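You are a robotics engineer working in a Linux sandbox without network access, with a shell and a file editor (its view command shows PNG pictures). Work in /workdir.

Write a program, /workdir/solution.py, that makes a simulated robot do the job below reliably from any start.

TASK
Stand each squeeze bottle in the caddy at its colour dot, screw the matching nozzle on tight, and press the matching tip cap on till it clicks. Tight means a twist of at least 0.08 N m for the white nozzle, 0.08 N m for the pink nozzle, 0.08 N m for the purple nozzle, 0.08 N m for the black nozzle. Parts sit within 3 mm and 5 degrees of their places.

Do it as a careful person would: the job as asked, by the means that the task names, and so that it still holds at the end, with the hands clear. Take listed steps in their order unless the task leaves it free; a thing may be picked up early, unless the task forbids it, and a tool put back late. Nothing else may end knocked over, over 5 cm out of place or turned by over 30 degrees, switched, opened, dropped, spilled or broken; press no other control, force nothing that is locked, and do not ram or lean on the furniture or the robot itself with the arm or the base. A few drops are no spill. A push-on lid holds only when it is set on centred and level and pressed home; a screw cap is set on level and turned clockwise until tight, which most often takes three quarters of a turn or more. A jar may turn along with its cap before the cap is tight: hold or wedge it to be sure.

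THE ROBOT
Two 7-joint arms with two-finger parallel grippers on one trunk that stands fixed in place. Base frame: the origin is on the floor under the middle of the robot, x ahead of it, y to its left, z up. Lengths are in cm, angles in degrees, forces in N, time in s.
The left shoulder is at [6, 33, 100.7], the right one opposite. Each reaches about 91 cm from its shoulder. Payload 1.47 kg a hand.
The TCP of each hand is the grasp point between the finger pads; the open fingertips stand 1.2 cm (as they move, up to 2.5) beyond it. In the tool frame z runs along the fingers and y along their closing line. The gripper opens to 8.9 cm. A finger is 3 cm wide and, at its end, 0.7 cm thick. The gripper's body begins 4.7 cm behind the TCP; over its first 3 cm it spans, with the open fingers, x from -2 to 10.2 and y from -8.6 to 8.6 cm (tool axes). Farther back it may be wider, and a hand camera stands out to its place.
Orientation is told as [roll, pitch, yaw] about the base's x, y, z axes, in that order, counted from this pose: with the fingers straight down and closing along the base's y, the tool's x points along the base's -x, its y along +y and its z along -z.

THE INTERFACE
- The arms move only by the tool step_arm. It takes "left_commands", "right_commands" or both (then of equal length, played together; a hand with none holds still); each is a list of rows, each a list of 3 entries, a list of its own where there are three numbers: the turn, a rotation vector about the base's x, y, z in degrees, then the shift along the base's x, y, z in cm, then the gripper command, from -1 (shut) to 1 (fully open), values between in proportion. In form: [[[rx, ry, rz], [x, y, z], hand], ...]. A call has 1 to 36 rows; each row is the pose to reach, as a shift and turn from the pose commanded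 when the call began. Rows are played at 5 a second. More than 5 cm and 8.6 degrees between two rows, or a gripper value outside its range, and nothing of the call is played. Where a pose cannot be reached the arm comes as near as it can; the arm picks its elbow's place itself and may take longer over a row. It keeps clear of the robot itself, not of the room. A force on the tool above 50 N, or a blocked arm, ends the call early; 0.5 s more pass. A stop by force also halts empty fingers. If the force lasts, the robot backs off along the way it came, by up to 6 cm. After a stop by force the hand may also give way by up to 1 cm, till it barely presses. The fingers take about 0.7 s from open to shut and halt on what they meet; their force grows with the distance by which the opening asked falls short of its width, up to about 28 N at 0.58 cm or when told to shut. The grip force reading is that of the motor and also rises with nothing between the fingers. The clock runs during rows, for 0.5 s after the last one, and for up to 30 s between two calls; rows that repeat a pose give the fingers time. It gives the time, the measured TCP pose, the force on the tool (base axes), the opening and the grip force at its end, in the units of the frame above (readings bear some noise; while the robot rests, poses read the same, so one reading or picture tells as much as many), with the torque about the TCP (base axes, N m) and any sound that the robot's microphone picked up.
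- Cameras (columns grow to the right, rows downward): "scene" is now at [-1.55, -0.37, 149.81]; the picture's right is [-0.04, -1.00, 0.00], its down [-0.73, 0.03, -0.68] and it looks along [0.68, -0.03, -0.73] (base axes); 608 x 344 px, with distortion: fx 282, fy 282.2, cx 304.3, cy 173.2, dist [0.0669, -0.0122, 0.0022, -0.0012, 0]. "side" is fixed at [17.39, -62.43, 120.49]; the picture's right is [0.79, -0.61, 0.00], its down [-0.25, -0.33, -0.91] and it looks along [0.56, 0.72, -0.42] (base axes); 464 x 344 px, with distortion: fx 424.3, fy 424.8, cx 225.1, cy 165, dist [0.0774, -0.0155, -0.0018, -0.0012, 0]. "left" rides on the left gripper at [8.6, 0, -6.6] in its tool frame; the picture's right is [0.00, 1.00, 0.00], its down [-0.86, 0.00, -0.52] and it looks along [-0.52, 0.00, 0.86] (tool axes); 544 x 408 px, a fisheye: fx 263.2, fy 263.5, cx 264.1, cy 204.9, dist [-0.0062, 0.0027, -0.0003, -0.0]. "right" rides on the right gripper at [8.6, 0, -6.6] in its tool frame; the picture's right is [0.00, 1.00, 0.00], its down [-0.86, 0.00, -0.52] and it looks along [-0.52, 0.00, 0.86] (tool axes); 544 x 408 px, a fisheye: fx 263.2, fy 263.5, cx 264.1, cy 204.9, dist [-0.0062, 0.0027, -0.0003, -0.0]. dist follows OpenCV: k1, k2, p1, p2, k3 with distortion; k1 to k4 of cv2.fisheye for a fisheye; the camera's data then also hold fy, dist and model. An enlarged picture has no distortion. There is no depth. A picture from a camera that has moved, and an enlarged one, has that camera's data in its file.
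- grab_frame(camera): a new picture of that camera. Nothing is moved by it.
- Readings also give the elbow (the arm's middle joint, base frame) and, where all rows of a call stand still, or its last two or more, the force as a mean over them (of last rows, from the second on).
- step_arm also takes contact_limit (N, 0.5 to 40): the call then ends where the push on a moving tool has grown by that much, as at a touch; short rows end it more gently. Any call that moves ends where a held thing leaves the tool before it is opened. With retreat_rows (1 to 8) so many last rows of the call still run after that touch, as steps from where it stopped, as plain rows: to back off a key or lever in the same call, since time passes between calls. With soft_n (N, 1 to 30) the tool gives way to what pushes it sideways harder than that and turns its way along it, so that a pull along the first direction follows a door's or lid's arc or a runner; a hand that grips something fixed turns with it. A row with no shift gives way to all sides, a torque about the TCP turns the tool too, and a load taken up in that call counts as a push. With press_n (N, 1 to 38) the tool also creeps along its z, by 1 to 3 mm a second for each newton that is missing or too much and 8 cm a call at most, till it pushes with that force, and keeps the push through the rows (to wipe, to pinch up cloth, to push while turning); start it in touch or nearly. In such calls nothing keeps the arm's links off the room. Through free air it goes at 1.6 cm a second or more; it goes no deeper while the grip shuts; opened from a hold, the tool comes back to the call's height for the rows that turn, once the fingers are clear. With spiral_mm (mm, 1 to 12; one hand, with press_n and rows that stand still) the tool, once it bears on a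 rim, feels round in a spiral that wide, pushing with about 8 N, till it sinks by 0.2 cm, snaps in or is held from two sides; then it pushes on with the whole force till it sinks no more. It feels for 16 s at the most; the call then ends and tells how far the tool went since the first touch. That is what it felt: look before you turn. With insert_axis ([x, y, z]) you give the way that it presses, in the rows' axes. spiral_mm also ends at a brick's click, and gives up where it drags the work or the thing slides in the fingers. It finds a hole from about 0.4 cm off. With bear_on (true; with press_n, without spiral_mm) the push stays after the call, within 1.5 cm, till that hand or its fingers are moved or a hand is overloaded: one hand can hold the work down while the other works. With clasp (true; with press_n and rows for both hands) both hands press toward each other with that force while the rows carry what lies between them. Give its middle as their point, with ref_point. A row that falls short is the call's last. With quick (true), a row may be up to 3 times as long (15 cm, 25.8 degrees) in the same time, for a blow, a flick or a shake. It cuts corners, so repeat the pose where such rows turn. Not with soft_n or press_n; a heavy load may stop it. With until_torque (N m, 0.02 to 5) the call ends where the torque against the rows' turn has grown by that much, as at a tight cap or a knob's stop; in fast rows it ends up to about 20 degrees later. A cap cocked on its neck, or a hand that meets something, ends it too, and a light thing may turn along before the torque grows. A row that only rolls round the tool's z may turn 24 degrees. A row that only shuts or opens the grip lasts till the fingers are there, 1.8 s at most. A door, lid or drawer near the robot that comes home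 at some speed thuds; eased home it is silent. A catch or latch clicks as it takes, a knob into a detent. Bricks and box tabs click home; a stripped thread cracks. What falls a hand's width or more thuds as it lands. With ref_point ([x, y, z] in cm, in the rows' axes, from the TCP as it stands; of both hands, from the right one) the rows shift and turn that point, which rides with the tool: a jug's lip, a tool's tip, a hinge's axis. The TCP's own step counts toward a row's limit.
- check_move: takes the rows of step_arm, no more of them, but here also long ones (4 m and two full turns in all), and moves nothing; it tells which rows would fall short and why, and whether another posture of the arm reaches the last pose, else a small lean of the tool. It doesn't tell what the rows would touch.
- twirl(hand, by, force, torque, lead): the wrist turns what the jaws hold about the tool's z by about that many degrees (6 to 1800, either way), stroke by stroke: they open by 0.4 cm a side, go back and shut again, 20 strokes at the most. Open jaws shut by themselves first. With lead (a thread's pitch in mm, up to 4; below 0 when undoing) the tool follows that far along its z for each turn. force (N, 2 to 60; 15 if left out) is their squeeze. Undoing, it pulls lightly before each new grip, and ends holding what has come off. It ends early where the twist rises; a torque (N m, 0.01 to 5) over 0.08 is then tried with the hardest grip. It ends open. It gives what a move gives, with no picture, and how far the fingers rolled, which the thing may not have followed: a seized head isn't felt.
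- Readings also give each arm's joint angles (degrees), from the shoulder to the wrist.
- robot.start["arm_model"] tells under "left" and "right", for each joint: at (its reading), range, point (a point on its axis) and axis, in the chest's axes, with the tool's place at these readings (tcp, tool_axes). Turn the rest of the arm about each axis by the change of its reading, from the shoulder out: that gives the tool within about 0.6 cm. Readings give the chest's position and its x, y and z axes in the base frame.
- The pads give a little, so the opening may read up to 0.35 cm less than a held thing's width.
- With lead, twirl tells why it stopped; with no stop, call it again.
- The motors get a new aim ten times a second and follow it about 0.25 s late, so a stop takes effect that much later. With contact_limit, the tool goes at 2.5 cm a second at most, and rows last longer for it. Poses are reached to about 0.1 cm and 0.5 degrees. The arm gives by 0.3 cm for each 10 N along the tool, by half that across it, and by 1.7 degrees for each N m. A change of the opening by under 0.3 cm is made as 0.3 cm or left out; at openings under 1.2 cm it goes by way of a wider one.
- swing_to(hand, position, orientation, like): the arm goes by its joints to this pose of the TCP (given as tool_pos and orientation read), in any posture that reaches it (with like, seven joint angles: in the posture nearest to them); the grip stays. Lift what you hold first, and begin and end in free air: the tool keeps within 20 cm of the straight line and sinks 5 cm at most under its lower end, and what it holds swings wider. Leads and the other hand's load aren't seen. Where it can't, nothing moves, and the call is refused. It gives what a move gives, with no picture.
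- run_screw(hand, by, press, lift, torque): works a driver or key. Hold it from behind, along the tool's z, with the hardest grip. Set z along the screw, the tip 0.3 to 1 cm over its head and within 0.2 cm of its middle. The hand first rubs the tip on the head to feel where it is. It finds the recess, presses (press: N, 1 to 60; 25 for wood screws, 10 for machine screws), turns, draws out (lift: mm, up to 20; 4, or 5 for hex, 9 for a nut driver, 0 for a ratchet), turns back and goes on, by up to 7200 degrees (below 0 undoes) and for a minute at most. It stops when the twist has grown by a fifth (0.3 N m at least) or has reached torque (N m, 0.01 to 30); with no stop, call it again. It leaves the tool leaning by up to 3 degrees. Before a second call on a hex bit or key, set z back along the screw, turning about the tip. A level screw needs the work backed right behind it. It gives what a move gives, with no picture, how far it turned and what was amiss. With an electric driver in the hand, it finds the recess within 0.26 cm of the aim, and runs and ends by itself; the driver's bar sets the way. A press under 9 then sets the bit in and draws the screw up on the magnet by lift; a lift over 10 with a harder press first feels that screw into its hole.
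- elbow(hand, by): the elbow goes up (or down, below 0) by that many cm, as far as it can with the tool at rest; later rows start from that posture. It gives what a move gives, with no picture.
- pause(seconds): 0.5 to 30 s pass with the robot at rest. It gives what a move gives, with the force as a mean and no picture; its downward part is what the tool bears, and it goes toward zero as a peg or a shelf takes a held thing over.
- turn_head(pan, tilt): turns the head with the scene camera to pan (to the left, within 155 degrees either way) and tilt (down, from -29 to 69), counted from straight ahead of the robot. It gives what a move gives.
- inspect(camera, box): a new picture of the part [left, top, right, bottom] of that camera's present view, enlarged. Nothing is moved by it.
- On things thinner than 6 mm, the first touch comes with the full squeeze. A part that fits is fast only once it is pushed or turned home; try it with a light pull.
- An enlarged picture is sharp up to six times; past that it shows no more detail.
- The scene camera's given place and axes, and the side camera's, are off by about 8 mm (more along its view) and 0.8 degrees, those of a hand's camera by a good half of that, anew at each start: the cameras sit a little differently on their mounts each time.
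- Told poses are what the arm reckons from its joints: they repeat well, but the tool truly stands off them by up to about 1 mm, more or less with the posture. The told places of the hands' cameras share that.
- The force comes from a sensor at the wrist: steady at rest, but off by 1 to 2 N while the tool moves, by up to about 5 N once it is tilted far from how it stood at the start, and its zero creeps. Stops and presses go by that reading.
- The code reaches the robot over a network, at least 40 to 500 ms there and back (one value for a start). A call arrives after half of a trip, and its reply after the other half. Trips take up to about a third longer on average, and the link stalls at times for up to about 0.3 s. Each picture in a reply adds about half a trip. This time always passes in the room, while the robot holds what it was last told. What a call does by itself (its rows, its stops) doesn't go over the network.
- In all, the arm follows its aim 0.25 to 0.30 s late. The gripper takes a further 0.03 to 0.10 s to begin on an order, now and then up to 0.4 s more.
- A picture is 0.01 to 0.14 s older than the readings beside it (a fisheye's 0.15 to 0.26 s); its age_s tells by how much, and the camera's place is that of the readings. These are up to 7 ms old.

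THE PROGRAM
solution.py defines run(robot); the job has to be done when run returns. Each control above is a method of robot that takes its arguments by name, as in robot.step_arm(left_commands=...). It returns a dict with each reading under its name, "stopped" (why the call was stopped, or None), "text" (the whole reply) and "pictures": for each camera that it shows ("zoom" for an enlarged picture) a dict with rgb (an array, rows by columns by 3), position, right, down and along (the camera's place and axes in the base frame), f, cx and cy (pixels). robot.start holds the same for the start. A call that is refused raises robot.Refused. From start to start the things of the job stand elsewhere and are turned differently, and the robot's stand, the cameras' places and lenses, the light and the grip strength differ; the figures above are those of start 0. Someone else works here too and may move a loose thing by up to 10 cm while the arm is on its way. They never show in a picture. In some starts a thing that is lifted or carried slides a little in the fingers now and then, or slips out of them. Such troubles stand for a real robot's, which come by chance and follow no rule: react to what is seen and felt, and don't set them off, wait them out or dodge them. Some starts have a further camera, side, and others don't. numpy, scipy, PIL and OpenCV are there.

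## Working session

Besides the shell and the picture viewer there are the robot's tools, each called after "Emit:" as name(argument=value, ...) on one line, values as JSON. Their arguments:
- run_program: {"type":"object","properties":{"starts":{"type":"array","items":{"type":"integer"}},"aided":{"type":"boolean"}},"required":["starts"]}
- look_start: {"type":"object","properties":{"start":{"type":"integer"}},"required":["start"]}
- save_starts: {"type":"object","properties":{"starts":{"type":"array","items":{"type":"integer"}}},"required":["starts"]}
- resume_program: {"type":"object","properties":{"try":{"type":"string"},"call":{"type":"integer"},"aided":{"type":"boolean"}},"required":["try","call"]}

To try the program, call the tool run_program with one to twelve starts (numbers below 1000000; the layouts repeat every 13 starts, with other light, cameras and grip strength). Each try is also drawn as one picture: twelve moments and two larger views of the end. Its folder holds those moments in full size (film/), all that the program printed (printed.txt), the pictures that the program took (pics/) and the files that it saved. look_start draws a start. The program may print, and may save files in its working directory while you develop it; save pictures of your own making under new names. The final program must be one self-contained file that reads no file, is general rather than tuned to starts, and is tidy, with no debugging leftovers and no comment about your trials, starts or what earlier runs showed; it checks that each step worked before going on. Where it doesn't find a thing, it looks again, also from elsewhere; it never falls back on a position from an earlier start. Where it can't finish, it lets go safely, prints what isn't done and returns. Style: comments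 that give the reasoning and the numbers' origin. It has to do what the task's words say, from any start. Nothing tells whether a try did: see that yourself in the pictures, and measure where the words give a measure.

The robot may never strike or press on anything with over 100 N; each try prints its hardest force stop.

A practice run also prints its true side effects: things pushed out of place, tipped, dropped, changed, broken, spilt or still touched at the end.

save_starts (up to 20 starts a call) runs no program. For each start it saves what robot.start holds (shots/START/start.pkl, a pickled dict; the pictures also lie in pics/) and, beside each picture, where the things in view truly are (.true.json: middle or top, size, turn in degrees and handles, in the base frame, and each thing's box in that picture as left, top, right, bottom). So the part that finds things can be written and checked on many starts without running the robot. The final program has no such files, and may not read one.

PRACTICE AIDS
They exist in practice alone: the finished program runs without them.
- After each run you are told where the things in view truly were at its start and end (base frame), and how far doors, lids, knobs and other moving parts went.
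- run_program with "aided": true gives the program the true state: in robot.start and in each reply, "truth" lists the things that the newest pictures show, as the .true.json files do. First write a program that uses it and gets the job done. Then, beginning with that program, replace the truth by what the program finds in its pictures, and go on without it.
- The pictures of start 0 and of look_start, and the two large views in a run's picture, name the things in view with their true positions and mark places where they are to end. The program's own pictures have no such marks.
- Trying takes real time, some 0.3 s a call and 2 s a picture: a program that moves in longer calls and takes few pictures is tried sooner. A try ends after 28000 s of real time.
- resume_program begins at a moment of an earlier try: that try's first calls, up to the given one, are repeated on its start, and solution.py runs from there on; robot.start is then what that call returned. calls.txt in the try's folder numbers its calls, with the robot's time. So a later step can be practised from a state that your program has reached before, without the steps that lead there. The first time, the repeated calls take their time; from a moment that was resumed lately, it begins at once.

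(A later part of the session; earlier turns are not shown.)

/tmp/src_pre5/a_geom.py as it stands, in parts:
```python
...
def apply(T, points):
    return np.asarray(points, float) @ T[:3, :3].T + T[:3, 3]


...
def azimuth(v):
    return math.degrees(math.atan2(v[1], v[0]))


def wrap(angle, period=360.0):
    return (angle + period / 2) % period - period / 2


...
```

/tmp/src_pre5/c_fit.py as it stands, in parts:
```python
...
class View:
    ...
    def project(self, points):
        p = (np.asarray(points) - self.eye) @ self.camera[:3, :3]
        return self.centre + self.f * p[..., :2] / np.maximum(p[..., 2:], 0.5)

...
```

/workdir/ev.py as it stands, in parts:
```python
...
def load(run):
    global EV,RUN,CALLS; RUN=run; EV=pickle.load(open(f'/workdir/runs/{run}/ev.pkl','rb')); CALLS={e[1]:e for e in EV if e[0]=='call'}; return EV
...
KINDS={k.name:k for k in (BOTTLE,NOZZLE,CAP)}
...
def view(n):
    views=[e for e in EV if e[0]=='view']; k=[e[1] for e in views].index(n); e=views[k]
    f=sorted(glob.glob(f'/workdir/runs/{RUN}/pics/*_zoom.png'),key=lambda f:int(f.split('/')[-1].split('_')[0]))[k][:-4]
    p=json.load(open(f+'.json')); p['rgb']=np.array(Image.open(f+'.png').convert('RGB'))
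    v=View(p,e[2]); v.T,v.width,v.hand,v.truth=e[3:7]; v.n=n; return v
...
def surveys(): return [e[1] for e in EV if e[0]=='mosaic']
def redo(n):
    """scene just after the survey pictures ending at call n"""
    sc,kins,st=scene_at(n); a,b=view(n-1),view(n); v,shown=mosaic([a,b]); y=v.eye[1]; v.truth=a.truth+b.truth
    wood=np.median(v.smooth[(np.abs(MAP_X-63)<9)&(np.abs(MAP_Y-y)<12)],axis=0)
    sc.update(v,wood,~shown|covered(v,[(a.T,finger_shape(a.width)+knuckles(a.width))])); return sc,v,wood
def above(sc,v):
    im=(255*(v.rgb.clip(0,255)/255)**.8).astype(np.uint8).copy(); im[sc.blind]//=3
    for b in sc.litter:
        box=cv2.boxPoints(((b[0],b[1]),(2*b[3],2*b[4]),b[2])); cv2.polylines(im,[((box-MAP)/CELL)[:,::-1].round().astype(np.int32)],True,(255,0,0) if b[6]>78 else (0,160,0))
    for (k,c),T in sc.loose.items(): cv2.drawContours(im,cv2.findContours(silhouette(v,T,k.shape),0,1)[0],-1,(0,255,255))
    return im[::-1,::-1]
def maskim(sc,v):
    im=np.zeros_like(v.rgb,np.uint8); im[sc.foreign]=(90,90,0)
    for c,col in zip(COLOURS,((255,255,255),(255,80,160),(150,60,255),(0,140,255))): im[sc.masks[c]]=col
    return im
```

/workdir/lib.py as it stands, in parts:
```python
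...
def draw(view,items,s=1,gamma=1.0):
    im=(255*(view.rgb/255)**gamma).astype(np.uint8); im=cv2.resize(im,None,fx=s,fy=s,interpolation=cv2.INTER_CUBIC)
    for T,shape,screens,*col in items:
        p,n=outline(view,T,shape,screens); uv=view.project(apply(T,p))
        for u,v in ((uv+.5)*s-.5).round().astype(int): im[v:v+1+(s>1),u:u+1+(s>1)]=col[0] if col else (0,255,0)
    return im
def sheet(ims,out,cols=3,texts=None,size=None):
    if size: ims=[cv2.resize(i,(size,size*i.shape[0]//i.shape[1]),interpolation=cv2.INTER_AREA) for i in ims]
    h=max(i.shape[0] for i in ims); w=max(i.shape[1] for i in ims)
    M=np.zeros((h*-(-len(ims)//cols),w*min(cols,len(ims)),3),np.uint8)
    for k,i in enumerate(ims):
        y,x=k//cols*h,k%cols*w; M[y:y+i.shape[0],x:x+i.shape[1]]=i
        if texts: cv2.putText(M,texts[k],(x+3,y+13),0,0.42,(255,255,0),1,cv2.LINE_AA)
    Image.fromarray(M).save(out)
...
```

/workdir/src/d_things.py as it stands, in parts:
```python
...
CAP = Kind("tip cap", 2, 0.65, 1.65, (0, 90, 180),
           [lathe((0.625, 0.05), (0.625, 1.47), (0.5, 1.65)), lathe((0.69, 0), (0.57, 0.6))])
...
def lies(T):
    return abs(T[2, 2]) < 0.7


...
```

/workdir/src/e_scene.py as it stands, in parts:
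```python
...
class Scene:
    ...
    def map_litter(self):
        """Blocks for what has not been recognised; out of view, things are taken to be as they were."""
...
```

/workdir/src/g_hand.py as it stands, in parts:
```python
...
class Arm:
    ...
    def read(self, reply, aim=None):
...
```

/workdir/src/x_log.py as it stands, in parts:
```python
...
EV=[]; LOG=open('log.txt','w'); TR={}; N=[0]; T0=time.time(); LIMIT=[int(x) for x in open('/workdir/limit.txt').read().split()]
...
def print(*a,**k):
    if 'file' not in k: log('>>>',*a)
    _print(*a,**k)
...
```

Emit:
run_program(starts=[124,125,126,127,114,120,121,123], aided=true)

```text
start 124: the program ran to its end; ended at 76 s after 99 calls; force stops 0; side effects: none; picture: runs/019_start124/film.png
truly, at the start (base frame, cm): bottle caddy middle [79.5, -3.2, 75.6], turned -97.0 degrees; white squeeze bottle middle [65.4, -15.5, 77.8], turned -82.0 degrees; pink squeeze bottle middle [67.3, 4.2, 77.8], turned 70.0 degrees; purple squeeze bottle middle [65.8, -23.5, 77.8], turned 158.0 degrees; black squeeze bottle middle [58.7, 16.9, 77.8], turned 153.0 degrees; white nozzle middle [69.5, -2.4, 75.3], turned -80.0 degrees; white tip cap middle [52.3, 2.6, 74.8], turned -171.0 degrees; pink nozzle middle [57.3, -17.7, 75.3], turned 98.0 degrees; pink tip cap middle [54.5, -2.1, 74.7], turned -163.0 degrees; purple nozzle middle [64.7, 11.2, 75.3], turned -96.0 degrees; purple tip cap middle [58.4, -1.1, 74.7], turned 136.0 degrees; black nozzle middle [61.6, -6.5, 75.3], turned 40.0 degrees; black tip cap middle [53.0, 6.6, 74.7], turned -98.0 degrees; green dosing cup middle [54.2, -29.8, 76.0], turned 180.0 degrees; green dosing cup middle [54.2, -36.4, 76.0], turned 180.0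 degrees; green dosing cup middle [54.2, -43.0, 76.0], turned 180.0 degrees
truly, at the end (base frame, cm): bottle caddy middle [79.5, -3.2, 75.6], turned -97.0 degrees; white squeeze bottle middle [65.4, -15.5, 77.8], turned -82.0 degrees; pink squeeze bottle middle [67.3, 4.2, 77.8], turned 70.0 degrees; purple squeeze bottle middle [65.8, -23.5, 77.8], turned 158.0 degrees; black squeeze bottle middle [58.7, 16.9, 77.8], turned 153.0 degrees; white nozzle middle [69.5, -2.4, 75.3], turned -80.0 degrees; white tip cap middle [52.3, 2.6, 74.8], turned -171.0 degrees; pink nozzle middle [57.3, -17.7, 75.3], turned 98.0 degrees; pink tip cap middle [54.5, -2.1, 74.7], turned -163.0 degrees; purple nozzle middle [64.7, 11.2, 75.3], turned -96.0 degrees; purple tip cap middle [58.4, -1.1, 74.7], turned 136.0 degrees; black nozzle middle [61.6, -6.5, 75.3], turned 40.0 degrees; black tip cap middle [53.0, 6.6, 74.7], turned -98.0 degrees; label card middle [62.0, 43.0, 91.1], turned -90.0 degrees; date stamp middle [80.0, 38.0, 94.8], turned -90.0 degrees
48 calls []
26 calls []
25 calls []
white: NOT DONE: bottle stood in the caddy, nozzle screwed tight, tip cap pressed on
pink: NOT DONE: bottle stood in the caddy, nozzle screwed tight, tip cap pressed on
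purple: NOT DONE: bottle stood in the caddy, nozzle screwed tight, tip cap pressed on
black: NOT DONE: bottle stood in the caddy, nozzle screwed tight, tip cap pressed on
99 calls, 109s real, cpu 23s

start 125: the program ran to its end; ended at 66 s after 81 calls; force stops 0; side effects: none; picture: runs/019_start125/film.png
truly, at the start (base frame, cm): bottle caddy middle [82.7, 4.0, 75.6], turned -81.0 degrees; white squeeze bottle middle [66.4, 0.3, 77.8], turned -6.0 degrees; pink squeeze bottle middle [76.9, 28.1, 77.8], turned 81.0 degrees; purple squeeze bottle middle [72.0, -14.6, 77.8], turned -129.0 degrees; black squeeze bottle middle [70.4, 26.6, 77.8], turned -29.0 degrees; white nozzle middle [71.7, 5.9, 75.3], turned 35.0 degrees; white tip cap middle [60.9, 13.3, 74.7], turned 133.0 degrees; pink nozzle middle [72.9, -5.8, 75.3], turned 82.0 degrees; pink tip cap middle [58.5, 7.1, 74.7], turned 0.0 degrees; purple nozzle middle [67.4, 17.7, 75.3], turned -23.0 degrees; purple tip cap middle [60.2, -8.2, 74.7], turned 68.0 degrees; black nozzle middle [66.4, 12.0, 75.3], turned -161.0 degrees; black tip cap middle [63.8, 5.1, 74.7], turned -10.0 degrees; green dosing cup middle [59.2, -19.8, 76.0], turned 180.0 degrees; green dosing cup middle [59.2, -26.4, 76.0], turned 180.0 degrees; green dosing cup middle [59.2, -33.0, 76.0], turned 180.0 degrees
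truly, at the end (base frame, cm): bottle caddy middle [82.7, 4.0, 75.6], turned -81.0 degrees; white squeeze bottle middle [66.4, 0.3, 77.8], turned -6.0 degrees; pink squeeze bottle middle [76.9, 28.1, 77.8], turned 81.0 degrees; purple squeeze bottle middle [72.0, -14.6, 77.8], turned -129.0 degrees; black squeeze bottle middle [70.4, 26.6, 77.8], turned -29.0 degrees; white nozzle middle [71.7, 5.9, 75.3], turned 35.0 degrees; white tip cap middle [60.9, 13.3, 74.7], turned 133.0 degrees; pink nozzle middle [72.9, -5.8, 75.3], turned 82.0 degrees; pink tip cap middle [58.5, 7.1, 74.7], turned 0.0 degrees; purple nozzle middle [67.4, 17.7, 75.3], turned -23.0 degrees; purple tip cap middle [60.2, -8.2, 74.7], turned 68.0 degrees; black nozzle middle [66.4, 12.0, 75.3], turned -161.0 degrees; black tip cap middle [63.8, 5.1, 74.7], turned -10.0 degrees; label card middle [67.0, 53.0, 91.1], turned -90.0 degrees
43 calls []
20 calls []
18 calls []
white: NOT DONE: bottle stood in the caddy, nozzle screwed tight, tip cap pressed on
pink: NOT DONE: bottle stood in the caddy, nozzle screwed tight, tip cap pressed on
purple: NOT DONE: bottle stood in the caddy, nozzle screwed tight, tip cap pressed on
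black: NOT DONE: bottle stood in the caddy, nozzle screwed tight, tip cap pressed on
81 calls, 91s real, cpu 19s

start 126: the program ran to its end; ended at 77 s after 112 calls; force stops 0; side effects: none; picture: runs/019_start126/film.png
truly, at the start (base frame, cm): bottle caddy middle [78.6, 5.9, 75.6], turned -97.0 degrees; white squeeze bottle middle [62.4, -15.0, 77.8], turned -105.0 degrees; pink squeeze bottle middle [73.4, 28.6, 77.8], turned 3.0 degrees; purple squeeze bottle middle [67.5, -7.5, 77.8], turned 11.0 degrees; black squeeze bottle middle [69.5, 12.9, 77.8], turned -176.0 degrees; white nozzle middle [67.8, -0.6, 75.3], turned -68.0 degrees; white tip cap middle [54.4, 10.7, 74.8], turned 153.0 degrees; pink nozzle middle [62.5, -0.3, 75.3], turned 74.0 degrees; pink tip cap middle [58.6, 27.7, 74.7], turned 40.0 degrees; purple nozzle middle [60.0, 16.2, 75.3], turned 146.0 degrees; purple tip cap middle [60.3, -7.6, 74.7], turned 121.0 degrees; black nozzle middle [61.0, 8.0, 75.3], turned -147.0 degrees; black tip cap middle [54.2, 7.3, 74.7], turned 167.0 degrees; green dosing cup middle [54.2, -19.8, 76.0], turned 180.0 degrees; label card middle [62.0, 53.0, 91.1], turned -90.0 degrees; green dosing cup middle [54.2, -26.4, 76.0], turned 180.0 degrees
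truly, at the end (base frame, cm): bottle caddy middle [78.6, 5.9, 75.6], turned -97.0 degrees; white squeeze bottle middle [62.4, -15.0, 77.8], turned -105.0 degrees; pink squeeze bottle middle [73.4, 28.6, 77.8], turned 3.0 degrees; purple squeeze bottle middle [67.5, -7.5, 77.8], turned 11.0 degrees; black squeeze bottle middle [69.5, 12.9, 77.8], turned -176.0 degrees; white nozzle middle [67.8, -0.6, 75.3], turned -68.0 degrees; white tip cap middle [54.4, 10.7, 74.8], turned 153.0 degrees; pink nozzle middle [62.5, -0.3, 75.3], turned 74.0 degrees; pink tip cap middle [58.6, 27.7, 74.7], turned 40.0 degrees; purple nozzle middle [60.0, 16.2, 75.3], turned 146.0 degrees; purple tip cap middle [60.3, -7.6, 74.7], turned 121.0 degrees; black nozzle middle [61.0, 8.0, 75.3], turned -147.0 degrees; black tip cap middle [54.2, 7.3, 74.7], turned 167.0 degrees; label card middle [62.0, 53.0, 91.1], turned -90.0 degrees; date stamp middle [80.0, 48.0, 94.8], turned -90.0 degrees
59 calls ['white bottle MISSING']
24 calls []
29 calls ['white bottle MISSING']
white: NOT DONE: bottle stood in the caddy, nozzle screwed tight, tip cap pressed on
pink: NOT DONE: bottle stood in the caddy, nozzle screwed tight, tip cap pressed on
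purple: NOT DONE: bottle stood in the caddy, nozzle screwed tight, tip cap pressed on
black: NOT DONE: bottle stood in the caddy, nozzle screwed tight, tip cap pressed on
112 calls, 113s real, cpu 27s

start 127: the program ran to its end; ended at 64 s after 82 calls; force stops 0; side effects: none; picture: runs/019_start127/film.png
truly, at the start (base frame, cm): bottle caddy middle [76.9, 11.7, 75.6], turned -88.0 degrees; white squeeze bottle middle [55.0, -13.9, 77.8], turned 1.0 degrees; pink squeeze bottle middle [68.2, 25.9, 77.8], turned -50.0 degrees; purple squeeze bottle middle [70.2, -4.8, 77.8], turned 91.0 degrees; black squeeze bottle middle [55.9, 22.4, 77.8], turned -7.0 degrees; white nozzle middle [61.9, 5.4, 75.3], turned 67.0 degrees; white tip cap middle [57.0, 3.7, 74.7], turned 23.0 degrees; pink nozzle middle [62.6, -7.4, 75.3], turned -38.0 degrees; pink tip cap middle [53.4, 14.0, 74.7], turned 112.0 degrees; purple nozzle middle [62.7, 13.7, 75.3], turned 45.0 degrees; purple tip cap middle [65.5, -13.6, 74.7], turned -132.0 degrees; black nozzle middle [68.7, 13.7, 75.3], turned 179.0 degrees; black tip cap middle [50.9, 0.6, 74.7], turned 128.0 degrees; green dosing cup middle [54.2, -19.8, 76.0], turned 180.0 degrees; green dosing cup middle [54.2, -26.4, 76.0], turned 180.0 degrees; label card middle [62.0, 53.0, 91.1], turned -90.0 degrees
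truly, at the end (base frame, cm): bottle caddy middle [76.9, 11.7, 75.6], turned -88.0 degrees; white squeeze bottle middle [55.0, -13.9, 77.8], turned 1.0 degrees; pink squeeze bottle middle [68.2, 25.9, 77.8], turned -50.0 degrees; purple squeeze bottle middle [70.2, -4.8, 77.8], turned 91.0 degrees; black squeeze bottle middle [55.9, 22.4, 77.8], turned -7.0 degrees; white nozzle middle [61.9, 5.4, 75.3], turned 67.0 degrees; white tip cap middle [57.0, 3.7, 74.7], turned 23.0 degrees; pink nozzle middle [62.6, -7.4, 75.3], turned -38.0 degrees; pink tip cap middle [53.4, 14.0, 74.7], turned 112.0 degrees; purple nozzle middle [62.7, 13.7, 75.3], turned 45.0 degrees; purple tip cap middle [65.5, -13.6, 74.7], turned -132.0 degrees; black nozzle middle [68.7, 13.7, 75.3], turned 179.0 degrees; black tip cap middle [50.9, 0.6, 74.7], turned 128.0 degrees; label card middle [62.0, 53.0, 91.1], turned -90.0 degrees; date stamp middle [80.0, 48.0, 94.8], turned -90.0 degrees
43 calls []
20 calls []
19 calls []
white: NOT DONE: bottle stood in the caddy, nozzle screwed tight, tip cap pressed on
pink: NOT DONE: bottle stood in the caddy, nozzle screwed tight, tip cap pressed on
purple: NOT DONE: bottle stood in the caddy, nozzle screwed tight, tip cap pressed on
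black: NOT DONE: bottle stood in the caddy, nozzle screwed tight, tip cap pressed on
82 calls, 90s real, cpu 20s

start 114: the program ran to its end; ended at 75 s after 84 calls; force stops 0; side effects: none; picture: runs/019_start114/film.png
truly, at the start (base frame, cm): bottle caddy middle [76.9, 11.7, 75.6], turned -88.0 degrees; white squeeze bottle middle [55.0, -13.9, 77.8], turned 1.0 degrees; pink squeeze bottle middle [68.2, 25.9, 77.8], turned -50.0 degrees; purple squeeze bottle middle [70.2, -4.8, 77.8], turned 91.0 degrees; black squeeze bottle middle [55.9, 22.4, 77.8], turned -7.0 degrees; white nozzle middle [61.9, 5.4, 75.3], turned 67.0 degrees; white tip cap middle [57.0, 3.7, 74.7], turned 23.0 degrees; pink nozzle middle [62.6, -7.4, 75.3], turned -38.0 degrees; pink tip cap middle [53.4, 14.0, 74.7], turned 112.0 degrees; purple nozzle middle [62.7, 13.7, 75.3], turned 45.0 degrees; purple tip cap middle [65.5, -13.6, 74.7], turned -132.0 degrees; black nozzle middle [68.7, 13.7, 75.3], turned 179.0 degrees; black tip cap middle [50.9, 0.6, 74.7], turned 128.0 degrees; green dosing cup middle [54.2, -19.8, 76.0], turned 180.0 degrees; green dosing cup middle [54.2, -26.4, 76.0], turned 180.0 degrees; green dosing cup middle [54.2, -33.0, 76.0], turned 180.0 degrees
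truly, at the end (base frame, cm): bottle caddy middle [76.9, 11.7, 75.6], turned -88.0 degrees; white squeeze bottle middle [55.0, -13.9, 77.8], turned 1.0 degrees; pink squeeze bottle middle [68.2, 25.9, 77.8], turned -50.0 degrees; purple squeeze bottle middle [70.2, -4.8, 77.8], turned 91.0 degrees; black squeeze bottle middle [55.9, 22.4, 77.8], turned -7.0 degrees; white nozzle middle [61.9, 5.4, 75.3], turned 67.0 degrees; white tip cap middle [57.0, 3.7, 74.7], turned 23.0 degrees; pink nozzle middle [62.6, -7.4, 75.3], turned -38.0 degrees; pink tip cap middle [53.4, 14.0, 74.7], turned 112.0 degrees; purple nozzle middle [62.7, 13.7, 75.3], turned 45.0 degrees; purple tip cap middle [65.5, -13.6, 74.7], turned -132.0 degrees; black nozzle middle [68.7, 13.7, 75.3], turned 179.0 degrees; black tip cap middle [50.9, 0.6, 74.7], turned 128.0 degrees; label card middle [62.0, 53.0, 91.1], turned -90.0 degrees; date stamp middle [80.0, 48.0, 94.8], turned -90.0 degrees
45 calls []
22 calls []
17 calls []
white: NOT DONE: bottle stood in the caddy, nozzle screwed tight, tip cap pressed on
pink: NOT DONE: bottle stood in the caddy, nozzle screwed tight, tip cap pressed on
purple: NOT DONE: bottle stood in the caddy, nozzle screwed tight, tip cap pressed on
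black: NOT DONE: bottle stood in the caddy, nozzle screwed tight, tip cap pressed on
84 calls, 90s real, cpu 19s

start 120: the program ran to its end; ended at 54 s after 68 calls; force stops 0; side effects: none; picture: runs/019_start120/film.png
truly, at the start (base frame, cm): bottle caddy middle [80.6, 17.7, 75.6], turned -86.0 degrees; white squeeze bottle middle [61.8, 8.8, 77.8], turned -176.0 degrees; pink squeeze bottle middle [73.7, 37.6, 77.8], turned -4.0 degrees; purple squeeze bottle middle [68.4, -1.9, 77.8], turned 67.0 degrees; black squeeze bottle middle [71.1, 24.0, 77.8], turned -92.0 degrees; white nozzle middle [71.4, 18.1, 75.7], turned 174.0 degrees; white tip cap middle [60.0, 23.6, 74.7], turned 22.0 degrees; pink nozzle middle [64.7, 16.5, 75.3], turned 68.0 degrees; pink tip cap middle [57.2, 37.1, 74.7], turned -140.0 degrees; purple nozzle middle [60.3, 30.0, 75.3], turned 1.0 degrees; purple tip cap middle [65.7, 4.2, 74.7], turned -86.0 degrees; black nozzle middle [55.4, 22.2, 75.3], turned 88.0 degrees; black tip cap middle [58.3, 3.4, 74.8], turned 173.0 degrees; green dosing cup middle [54.2, -9.8, 76.0], turned 180.0 degrees; green dosing cup middle [54.2, -16.4, 76.0], turned 180.0 degrees; green dosing cup middle [54.2, -23.0, 76.0], turned 180.0 degrees
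truly, at the end (base frame, cm): bottle caddy middle [80.6, 17.7, 75.6], turned -86.0 degrees; white squeeze bottle middle [61.8, 8.8, 77.8], turned -176.0 degrees; pink squeeze bottle middle [73.7, 37.6, 77.8], turned -4.0 degrees; purple squeeze bottle middle [68.4, -1.9, 77.8], turned 67.0 degrees; black squeeze bottle middle [71.1, 24.0, 77.8], turned -92.0 degrees; white nozzle middle [71.4, 18.1, 75.7], turned 174.0 degrees; white tip cap middle [60.0, 23.6, 74.7], turned 22.0 degrees; pink nozzle middle [64.7, 16.5, 75.3], turned 68.0 degrees; pink tip cap middle [57.2, 37.1, 74.7], turned -140.0 degrees; purple nozzle middle [60.3, 30.0, 75.3], turned 1.0 degrees; purple tip cap middle [65.7, 4.2, 74.7], turned -86.0 degrees; black nozzle middle [55.4, 22.2, 75.3], turned 88.0 degrees; black tip cap middle [58.3, 3.4, 74.8], turned 173.0 degrees; green dosing cup middle [54.2, -9.8, 76.0], turned 180.0 degrees; green dosing cup middle [54.2, -16.4, 76.0], turned 180.0 degrees; label card middle [62.0, 63.0, 91.1], turned -90.0 degrees
49 calls []
19 calls ['pink bottle OFF [ 0.51  0.4  -0.  ]']
trouble the right arm finds no clear way
white: NOT DONE: bottle stood in the caddy, nozzle screwed tight, tip cap pressed on
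pink: NOT DONE: bottle stood in the caddy, nozzle screwed tight, tip cap pressed on
purple: NOT DONE: bottle stood in the caddy, nozzle screwed tight, tip cap pressed on
black: NOT DONE: bottle stood in the caddy, nozzle screwed tight, tip cap pressed on
68 calls, 72s real, cpu 14s

start 121: the program ran to its end; ended at 73 s after 107 calls; force stops 0; side effects: none; picture: runs/019_start121/film.png
truly, at the start (base frame, cm): bottle caddy middle [81.8, 4.3, 75.6], turned -91.0 degrees; white squeeze bottle middle [58.5, -18.1, 77.8], turned 128.0 degrees; pink squeeze bottle middle [70.8, 12.9, 77.8], turned -99.0 degrees; purple squeeze bottle middle [71.4, -16.5, 77.8], turned -40.0 degrees; black squeeze bottle middle [71.6, 21.5, 77.8], turned -7.0 degrees; white nozzle middle [73.9, -5.7, 75.3], turned 175.0 degrees; white tip cap middle [70.1, -1.6, 74.8], turned -159.0 degrees; pink nozzle middle [64.3, -7.0, 75.3], turned 4.0 degrees; pink tip cap middle [60.1, 9.7, 74.7], turned -23.0 degrees; purple nozzle middle [65.8, 17.2, 75.3], turned -94.0 degrees; purple tip cap middle [66.0, -0.3, 74.7], turned -18.0 degrees; black nozzle middle [71.4, 3.6, 75.3], turned -115.0 degrees; black tip cap middle [60.5, -11.5, 74.7], turned -66.0 degrees; green dosing cup middle [59.2, -24.8, 76.0], turned 180.0 degrees; green dosing cup middle [59.2, -31.4, 76.0], turned 180.0 degrees; green dosing cup middle [59.2, -38.0, 76.0], turned 180.0 degrees
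truly, at the end (base frame, cm): bottle caddy middle [81.8, 4.3, 75.6], turned -91.0 degrees; white squeeze bottle middle [58.5, -18.1, 77.8], turned 128.0 degrees; pink squeeze bottle middle [70.8, 12.9, 77.8], turned -99.0 degrees; purple squeeze bottle middle [71.4, -16.5, 77.8], turned -40.0 degrees; black squeeze bottle middle [71.6, 21.5, 77.8], turned -7.0 degrees; white nozzle middle [73.9, -5.7, 75.3], turned 175.0 degrees; white tip cap middle [70.1, -1.6, 74.8], turned -159.0 degrees; pink nozzle middle [64.3, -7.0, 75.3], turned 4.0 degrees; pink tip cap middle [60.1, 9.7, 74.7], turned -23.0 degrees; purple nozzle middle [65.8, 17.2, 75.3], turned -94.0 degrees; purple tip cap middle [66.0, -0.3, 74.7], turned -18.0 degrees; black nozzle middle [71.4, 3.6, 75.3], turned -115.0 degrees; black tip cap middle [60.5, -11.5, 74.7], turned -66.0 degrees; label card middle [67.0, 48.0, 91.1], turned -90.0 degrees
59 calls []
17 calls []
31 calls []
white: NOT DONE: bottle stood in the caddy, nozzle screwed tight, tip cap pressed on
pink: NOT DONE: bottle stood in the caddy, nozzle screwed tight, tip cap pressed on
purple: NOT DONE: bottle stood in the caddy, nozzle screwed tight, tip cap pressed on
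black: NOT DONE: bottle stood in the caddy, nozzle screwed tight, tip cap pressed on
107 calls, 111s real, cpu 26s

start 123: the program ran to its end; ended at 92 s after 79 calls; force stops 0; side effects: none; picture: runs/019_start123/film.png
truly, at the start (base frame, cm): bottle caddy middle [77.3, -3.1, 75.6], turned -91.0 degrees; white squeeze bottle middle [66.7, -16.2, 77.8], turned -86.0 degrees; pink squeeze bottle middle [74.3, 14.9, 77.8], turned 104.0 degrees; purple squeeze bottle middle [76.3, -24.2, 77.8], turned -115.0 degrees; black squeeze bottle middle [62.6, 15.1, 77.8], turned 136.0 degrees; white nozzle middle [66.7, -8.7, 75.3], turned 156.0 degrees; white tip cap middle [57.4, -8.0, 74.7], turned -92.0 degrees; pink nozzle middle [62.0, -22.6, 75.3], turned -98.0 degrees; pink tip cap middle [60.2, 2.9, 74.7], turned -98.0 degrees; purple nozzle middle [61.5, 8.0, 75.3], turned -31.0 degrees; purple tip cap middle [51.2, -17.1, 74.7], turned -146.0 degrees; black nozzle middle [69.4, 2.5, 75.3], turned 50.0 degrees; black tip cap middle [54.0, 0.0, 74.7], turned -156.0 degrees; green dosing cup middle [54.2, -29.8, 76.0], turned 180.0 degrees; green dosing cup middle [54.2, -36.4, 76.0], turned 180.0 degrees; green dosing cup middle [54.2, -43.0, 76.0], turned 180.0 degrees
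truly, at the end (base frame, cm): bottle caddy middle [77.3, -3.1, 75.6], turned -91.0 degrees; white squeeze bottle middle [66.7, -16.2, 77.8], turned -86.0 degrees; pink squeeze bottle middle [74.3, 14.9, 77.8], turned 104.0 degrees; purple squeeze bottle middle [76.3, -24.2, 77.8], turned -115.0 degrees; black squeeze bottle middle [62.6, 15.1, 77.8], turned 136.0 degrees; white nozzle middle [66.7, -8.7, 75.3], turned 156.0 degrees; white tip cap middle [57.4, -8.0, 74.7], turned -92.0 degrees; pink nozzle middle [62.0, -22.6, 75.3], turned -98.0 degrees; pink tip cap middle [60.2, 2.9, 74.7], turned -98.0 degrees; purple nozzle middle [61.5, 8.0, 75.3], turned -31.0 degrees; purple tip cap middle [51.2, -17.1, 74.7], turned -146.0 degrees; black nozzle middle [69.4, 2.5, 75.3], turned 50.0 degrees; black tip cap middle [54.0, 0.0, 74.7], turned -156.0 degrees; label card middle [62.0, 43.0, 91.1], turned -90.0 degrees; date stamp middle [80.0, 38.0, 94.8], turned -90.0 degrees
40 calls ['white tip cap OFF [ 0.22 -0.05  0.12]']
20 calls []
19 calls []
white: NOT DONE: bottle stood in the caddy, nozzle screwed tight, tip cap pressed on
pink: NOT DONE: bottle stood in the caddy, nozzle screwed tight, tip cap pressed on
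purple: NOT DONE: bottle stood in the caddy, nozzle screwed tight, tip cap pressed on
black: NOT DONE: bottle stood in the caddy, nozzle screwed tight, tip cap pressed on
79 calls, 93s real, cpu 19s
```

```bash
cd /workdir && grep "white" runs/019_start126/log.txt | cut -c1-130 | head -24; grep "white tip" runs/019_start123/log.txt | cut -c1-130; cat > /tmp/g.py <<'E'
exec(open('/workdir/ev.py').read())
load('019_start126'); n=surveys()[0]; sc,v,wood=redo(n)
st=[e[3] for e in EV if e[0]=='state' and e[2]=='end'][0]; sc.loose={(KINDS[k],c):T for (k,c),T in st['loose'].items()}; sc.map_litter()
print(view(n).f, view(n).rgb.shape)
sheet([above(sc,v),maskim(sc,v)[::-1,::-1]],'v/m.png',1)
E
OMP_NUM_THREADS=1 python /tmp/g.py
```

```text
  34    rec 34 white bottle [67.61 -0.72 77.8 ] 0.23 purple squeeze bottle err [ 0.13  3.38 -1.95] tilt 90.0/0 yaw -1.3
  35    rec 35 white bottle [ 62.06 -34.75  77.8 ] 0.50 white squeeze bottle err [ -0.94 -23.2   -0.  ] tilt 0.0/0 yaw 4.6
  36    rec 36 white bottle [ 62.52 -15.64  77.8 ] 0.48 white squeeze bottle err [-0.14 -3.44 -1.95] tilt 90.0/0 yaw -0.3
  37    rec 37 white bottle [ 62.15 -19.28  77.8 ] 0.45 white squeeze bottle err [-0.49 -3.53 -1.95] tilt 90.0/0 yaw -11.8
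  38    rec 38 white bottle [ 62.15 -31.11  77.8 ] 0.46 white squeeze bottle err [  0.56 -16.36  -1.95] tilt 90.0/0 yaw 10.6
  39    rec 39 white bottle [ 62.06 -22.92  77.8 ] 0.46 white squeeze bottle err [ 0.55 -6.76 -1.95] tilt 90.0/0 yaw 14.0
  40    rec 40 white bottle [ 62.15 -26.56  77.8 ] 0.48 white squeeze bottle err [  0.53 -11.3   -1.95] tilt 90.0/0 yaw 13.8
  46    rec 46 white nozzle [68.19 -1.39 75.75] 0.76 white nozzle err [ 0.16 -0.08 -0.01] tilt 90.0/90 yaw 0.3
  50    rec 50 white tip cap [54.48 10.75 74.83] 0.71 white tip cap err [ 0.1  -0.03  0.03] tilt 0.0/0 yaw 27.0
  51    rec 51 white tip cap [ 60.27 -40.33  74.83] 0.52 purple tip cap err [  0.02 -33.11  -0.01] tilt 90.0/90 yaw -23.2
  52    rec 52 white tip cap [ 64.58 -39.45  74.83] 0.49 purple tip cap err [  4.41 -31.17  -0.01] tilt 90.0/90 yaw -37.1
  53    rec 53 white tip cap [ 61.54 -15.82  74.83] 0.36 purple tip cap err [ 1.15 -9.14 -0.01] tilt 90.0/90 yaw -32.6
  54    rec 54 white tip cap [ 63.9  -15.63  74.83] 0.38 purple tip cap err [ 3.89 -8.12  0.12] tilt 180.0/90 yaw -31.0
  55    rec 55 white tip cap [ 64.48 -16.9   74.83] 0.45 purple tip cap err [ 4.33 -9.8  -0.01] tilt 90.0/90 yaw 43.4
  56    rec 56 white tip cap [ 60.17 -20.23  74.83] 0.52 purple tip cap err [ -0.24 -13.24  -0.01] tilt 90.0/90 yaw -33.0
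  59 >>> 59 calls ['white bottle MISSING']
  65    rec 65 white bottle [ 62.61 -14.96  77.8 ] 0.79 white squeeze bottle err [ 0.09  0.03 -0.  ] tilt 0.0/0 yaw -0.2
  70    rec 70 white nozzle [68.19 -1.27 75.75] 0.81 white nozzle err [ 0.18  0.   -0.01] tilt 90.0/90 yaw 0.0
  74    rec 74 white tip cap [54.48 10.83 74.83] 0.69 white tip cap err [0.12 0.   0.03] tilt 0.0/0 yaw 27.0
  75    rec 75 white tip cap [ 60.27 -20.05  74.83] 0.51 purple tip cap err [ -0.14 -12.83  -0.01] tilt 90.0/90 yaw -32.9
  76    rec 76 white tip cap [ 64.68 -20.15  74.83] 0.52 purple tip cap err [  4.46 -12.84  -0.01] tilt 90.0/90 yaw -28.6
  77    rec 77 white tip cap [80.95 21.72 74.83] 0.09 pink tip cap err [21.86 -6.56  0.12] tilt 180.0/90 yaw -40.0
  78    rec 78 white tip cap [ 61.64 -19.95  74.83] 0.47 purple tip cap err [  1.81 -12.5   -0.01] tilt 90.0/90 yaw -31.4
  79    rec 79 white tip cap [ 60.17 -21.42  74.83] 0.37 purple tip cap err [ -0.12 -13.15  -0.01] tilt 90.0/90 yaw -33.2
  37    rec 37 white tip cap [57.63 -7.88 74.83] 0.74 white tip cap err [ 0.22 -0.05  0.12] tilt 0.0/90 yaw 2.0
  40 >>> 40 calls ['white tip cap OFF [ 0.22 -0.05  0.12]']
  57    rec 57 white tip cap [57.53 -7.88 74.83] 0.73 white tip cap err [ 0.17  0.07 -0.01] tilt 90.0/90 yaw 0.2
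  76    rec 76 white tip cap [57.63 -7.94 74.83] 0.73 white tip cap err [ 0.25  0.06 -0.01] tilt 90.0/90 yaw 0.0
392.6 (544, 544, 3)
```

View /workdir/v/m.png

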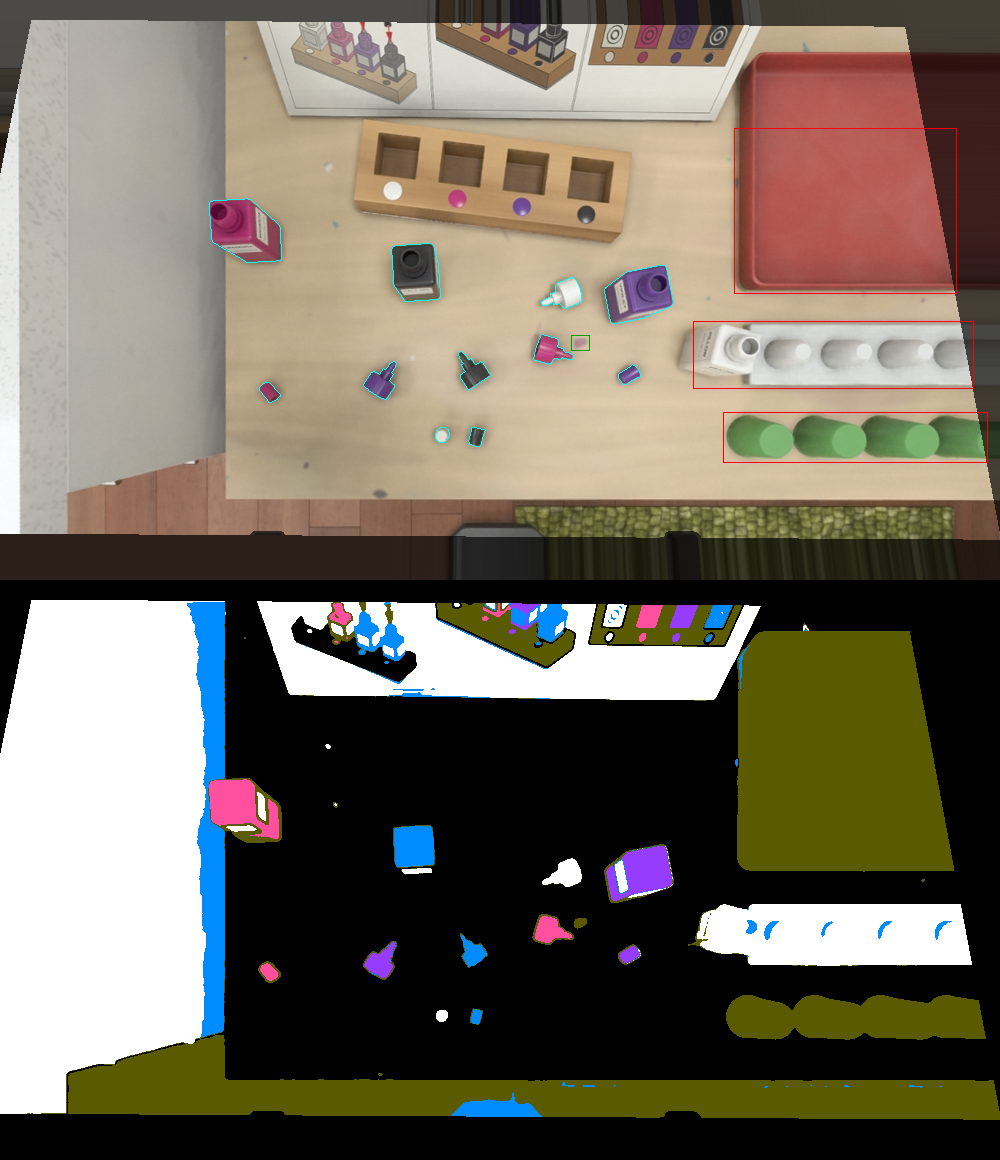

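```bash
cd /workdir && cat > /tmp/h.py <<'E'
exec(open('/workdir/ev.py').read())
def crop(im,uv,r):
    x,y=np.int32(uv); return cv2.resize(im[max(0,y-r):y+r,max(0,x-r):x+r],(400,400),interpolation=cv2.INTER_NEAREST)
ims=[]
load('019_start123')
for e in EV:
    if e[0]=='rec' and e[6]=='white' and e[2]=='tip cap' and e[1]<60:
        v=view(e[1]); uv=v.project(e[3]); ims+=[crop(v.rgb.astype(np.uint8),uv,50),crop(draw(v,[(e[5],CAP.shape,[])]),uv,50)]
load('019_start126')
for e in EV:
    if e[0]=='rec' and e[1] in (36,50):
        v=view(e[1]); k=KINDS[e[2]]; uv=v.project(e[3]); r=50 if k is CAP else 200; ims+=[crop(v.rgb.astype(np.uint8),uv,r),crop(draw(v,[(e[5],k.shape,[])]),uv,r)]
sheet(ims,'v/m.png',4)
E
OMP_NUM_THREADS=1 python /tmp/h.py
```

```text
(no output)
```

View /workdir/v/m.png

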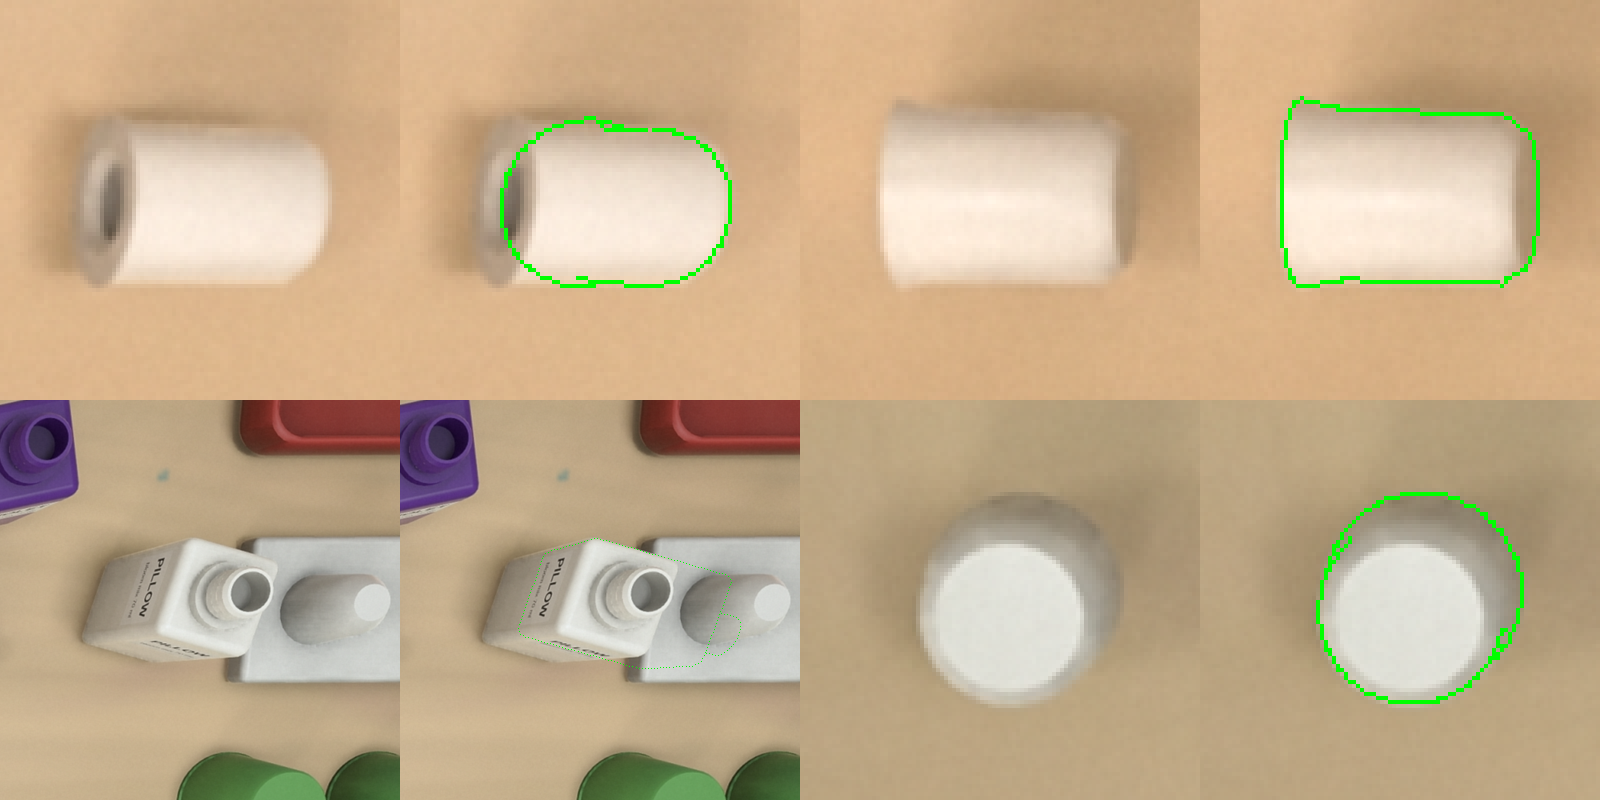

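```bash
cd /workdir && cat > /tmp/capdata.py <<'E'
exec(open('/workdir/ev.py').read())
D=[]
for run in sorted(glob.glob('runs/01[789]_*')):
    try: load(run.split('/')[1])
    except Exception as x: continue
    for e in EV:
        far=e[0]=='rec' and e[2]=='tip cap' and e[5] is not None and e[4]>0.6
        near=e[0]=='fit' and e[3]=='tip cap' and e[2] in('close_look','<genexpr>','pick')
        if not(far or near): continue
        if D and D[-1]['id']==(run,e[1]): continue
        try: v=view(e[1])
        except Exception: continue
        T=e[5] if far else e[4]; mid=apply(T,CAP.middle)
        ts=[t for t in v.truth if 'tip cap' in t['name'] and math.dist(t['centre'],mid)<0.8]
        if not ts: continue
        wood=[x[3]['wood'] for x in EV if x[0]=='state' and x[3]['wood'] is not None][0]
        v.rgb=v.rgb.astype(np.uint8); v.smooth=None
        D.append(dict(id=(run,e[1]),v=vars(v),T=T,t=ts[0],far=far,wood=wood,spot=e[3] if far else mid))
pickle.dump(D,open('/tmp/caps.pkl','wb')); print(len(D),sum(d['far'] for d in D))
import collections
print(collections.Counter((d['far'],d['t']['tilt'],round(math.degrees(math.acos(d['T'][2,2]))),round(wrap(azimuth(d['T'][:3,2])-d['t']['yaw'])/45)*45 if lies(d['T']) else None) for d in D))
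print(D[0]['t'])
E
OMP_NUM_THREADS=1 python /tmp/capdata.py; tail -n +10 /tmp/t9.txt | cut -c1-60;  grep -c "NOROUTE\|STUCK\|NOSTROKE" /tmp/t9.txt
```

```text
301 209
Counter({(np.True_, 90, 90, 0): 180, (False, 90, 90, 0): 76, (np.True_, 0, 0, None): 18, (np.True_, 90, 90, -90): 7, (False, 0, 0, None): 7, (False, 90, 90, -90): 6, (np.True_, 90, 90, 90): 3, (False, 90, 90, 90): 3, (np.True_, 90, 0, None): 1})
{'name': 'pink tip cap', 'centre': [58.6, 27.7, 74.7], 'size': [1.4, 1.4, 1.6], 'yaw': 40.0, 'tilt': 90, 'foot_top_z': [74.0, 75.4]}
9 19s blb:r2/l48/3,1 pub:r5/l48/1,2 whb:l14/l48/3,1 pib:l25/
10 22s pub:r3/l48/4,1 blb:r8/l48/3,2 pib:l12/l48/3,1 whb:l12
11 20s pub:r8/l48/3,5 whb:l12/l48/3,1 pib:l6/l48/2,2 blb:l8/
12 30s pub:r4/l48/3,2 blb:r6/l48/2,2 whb:l19/l48/4,3^2 pib:l
0
```

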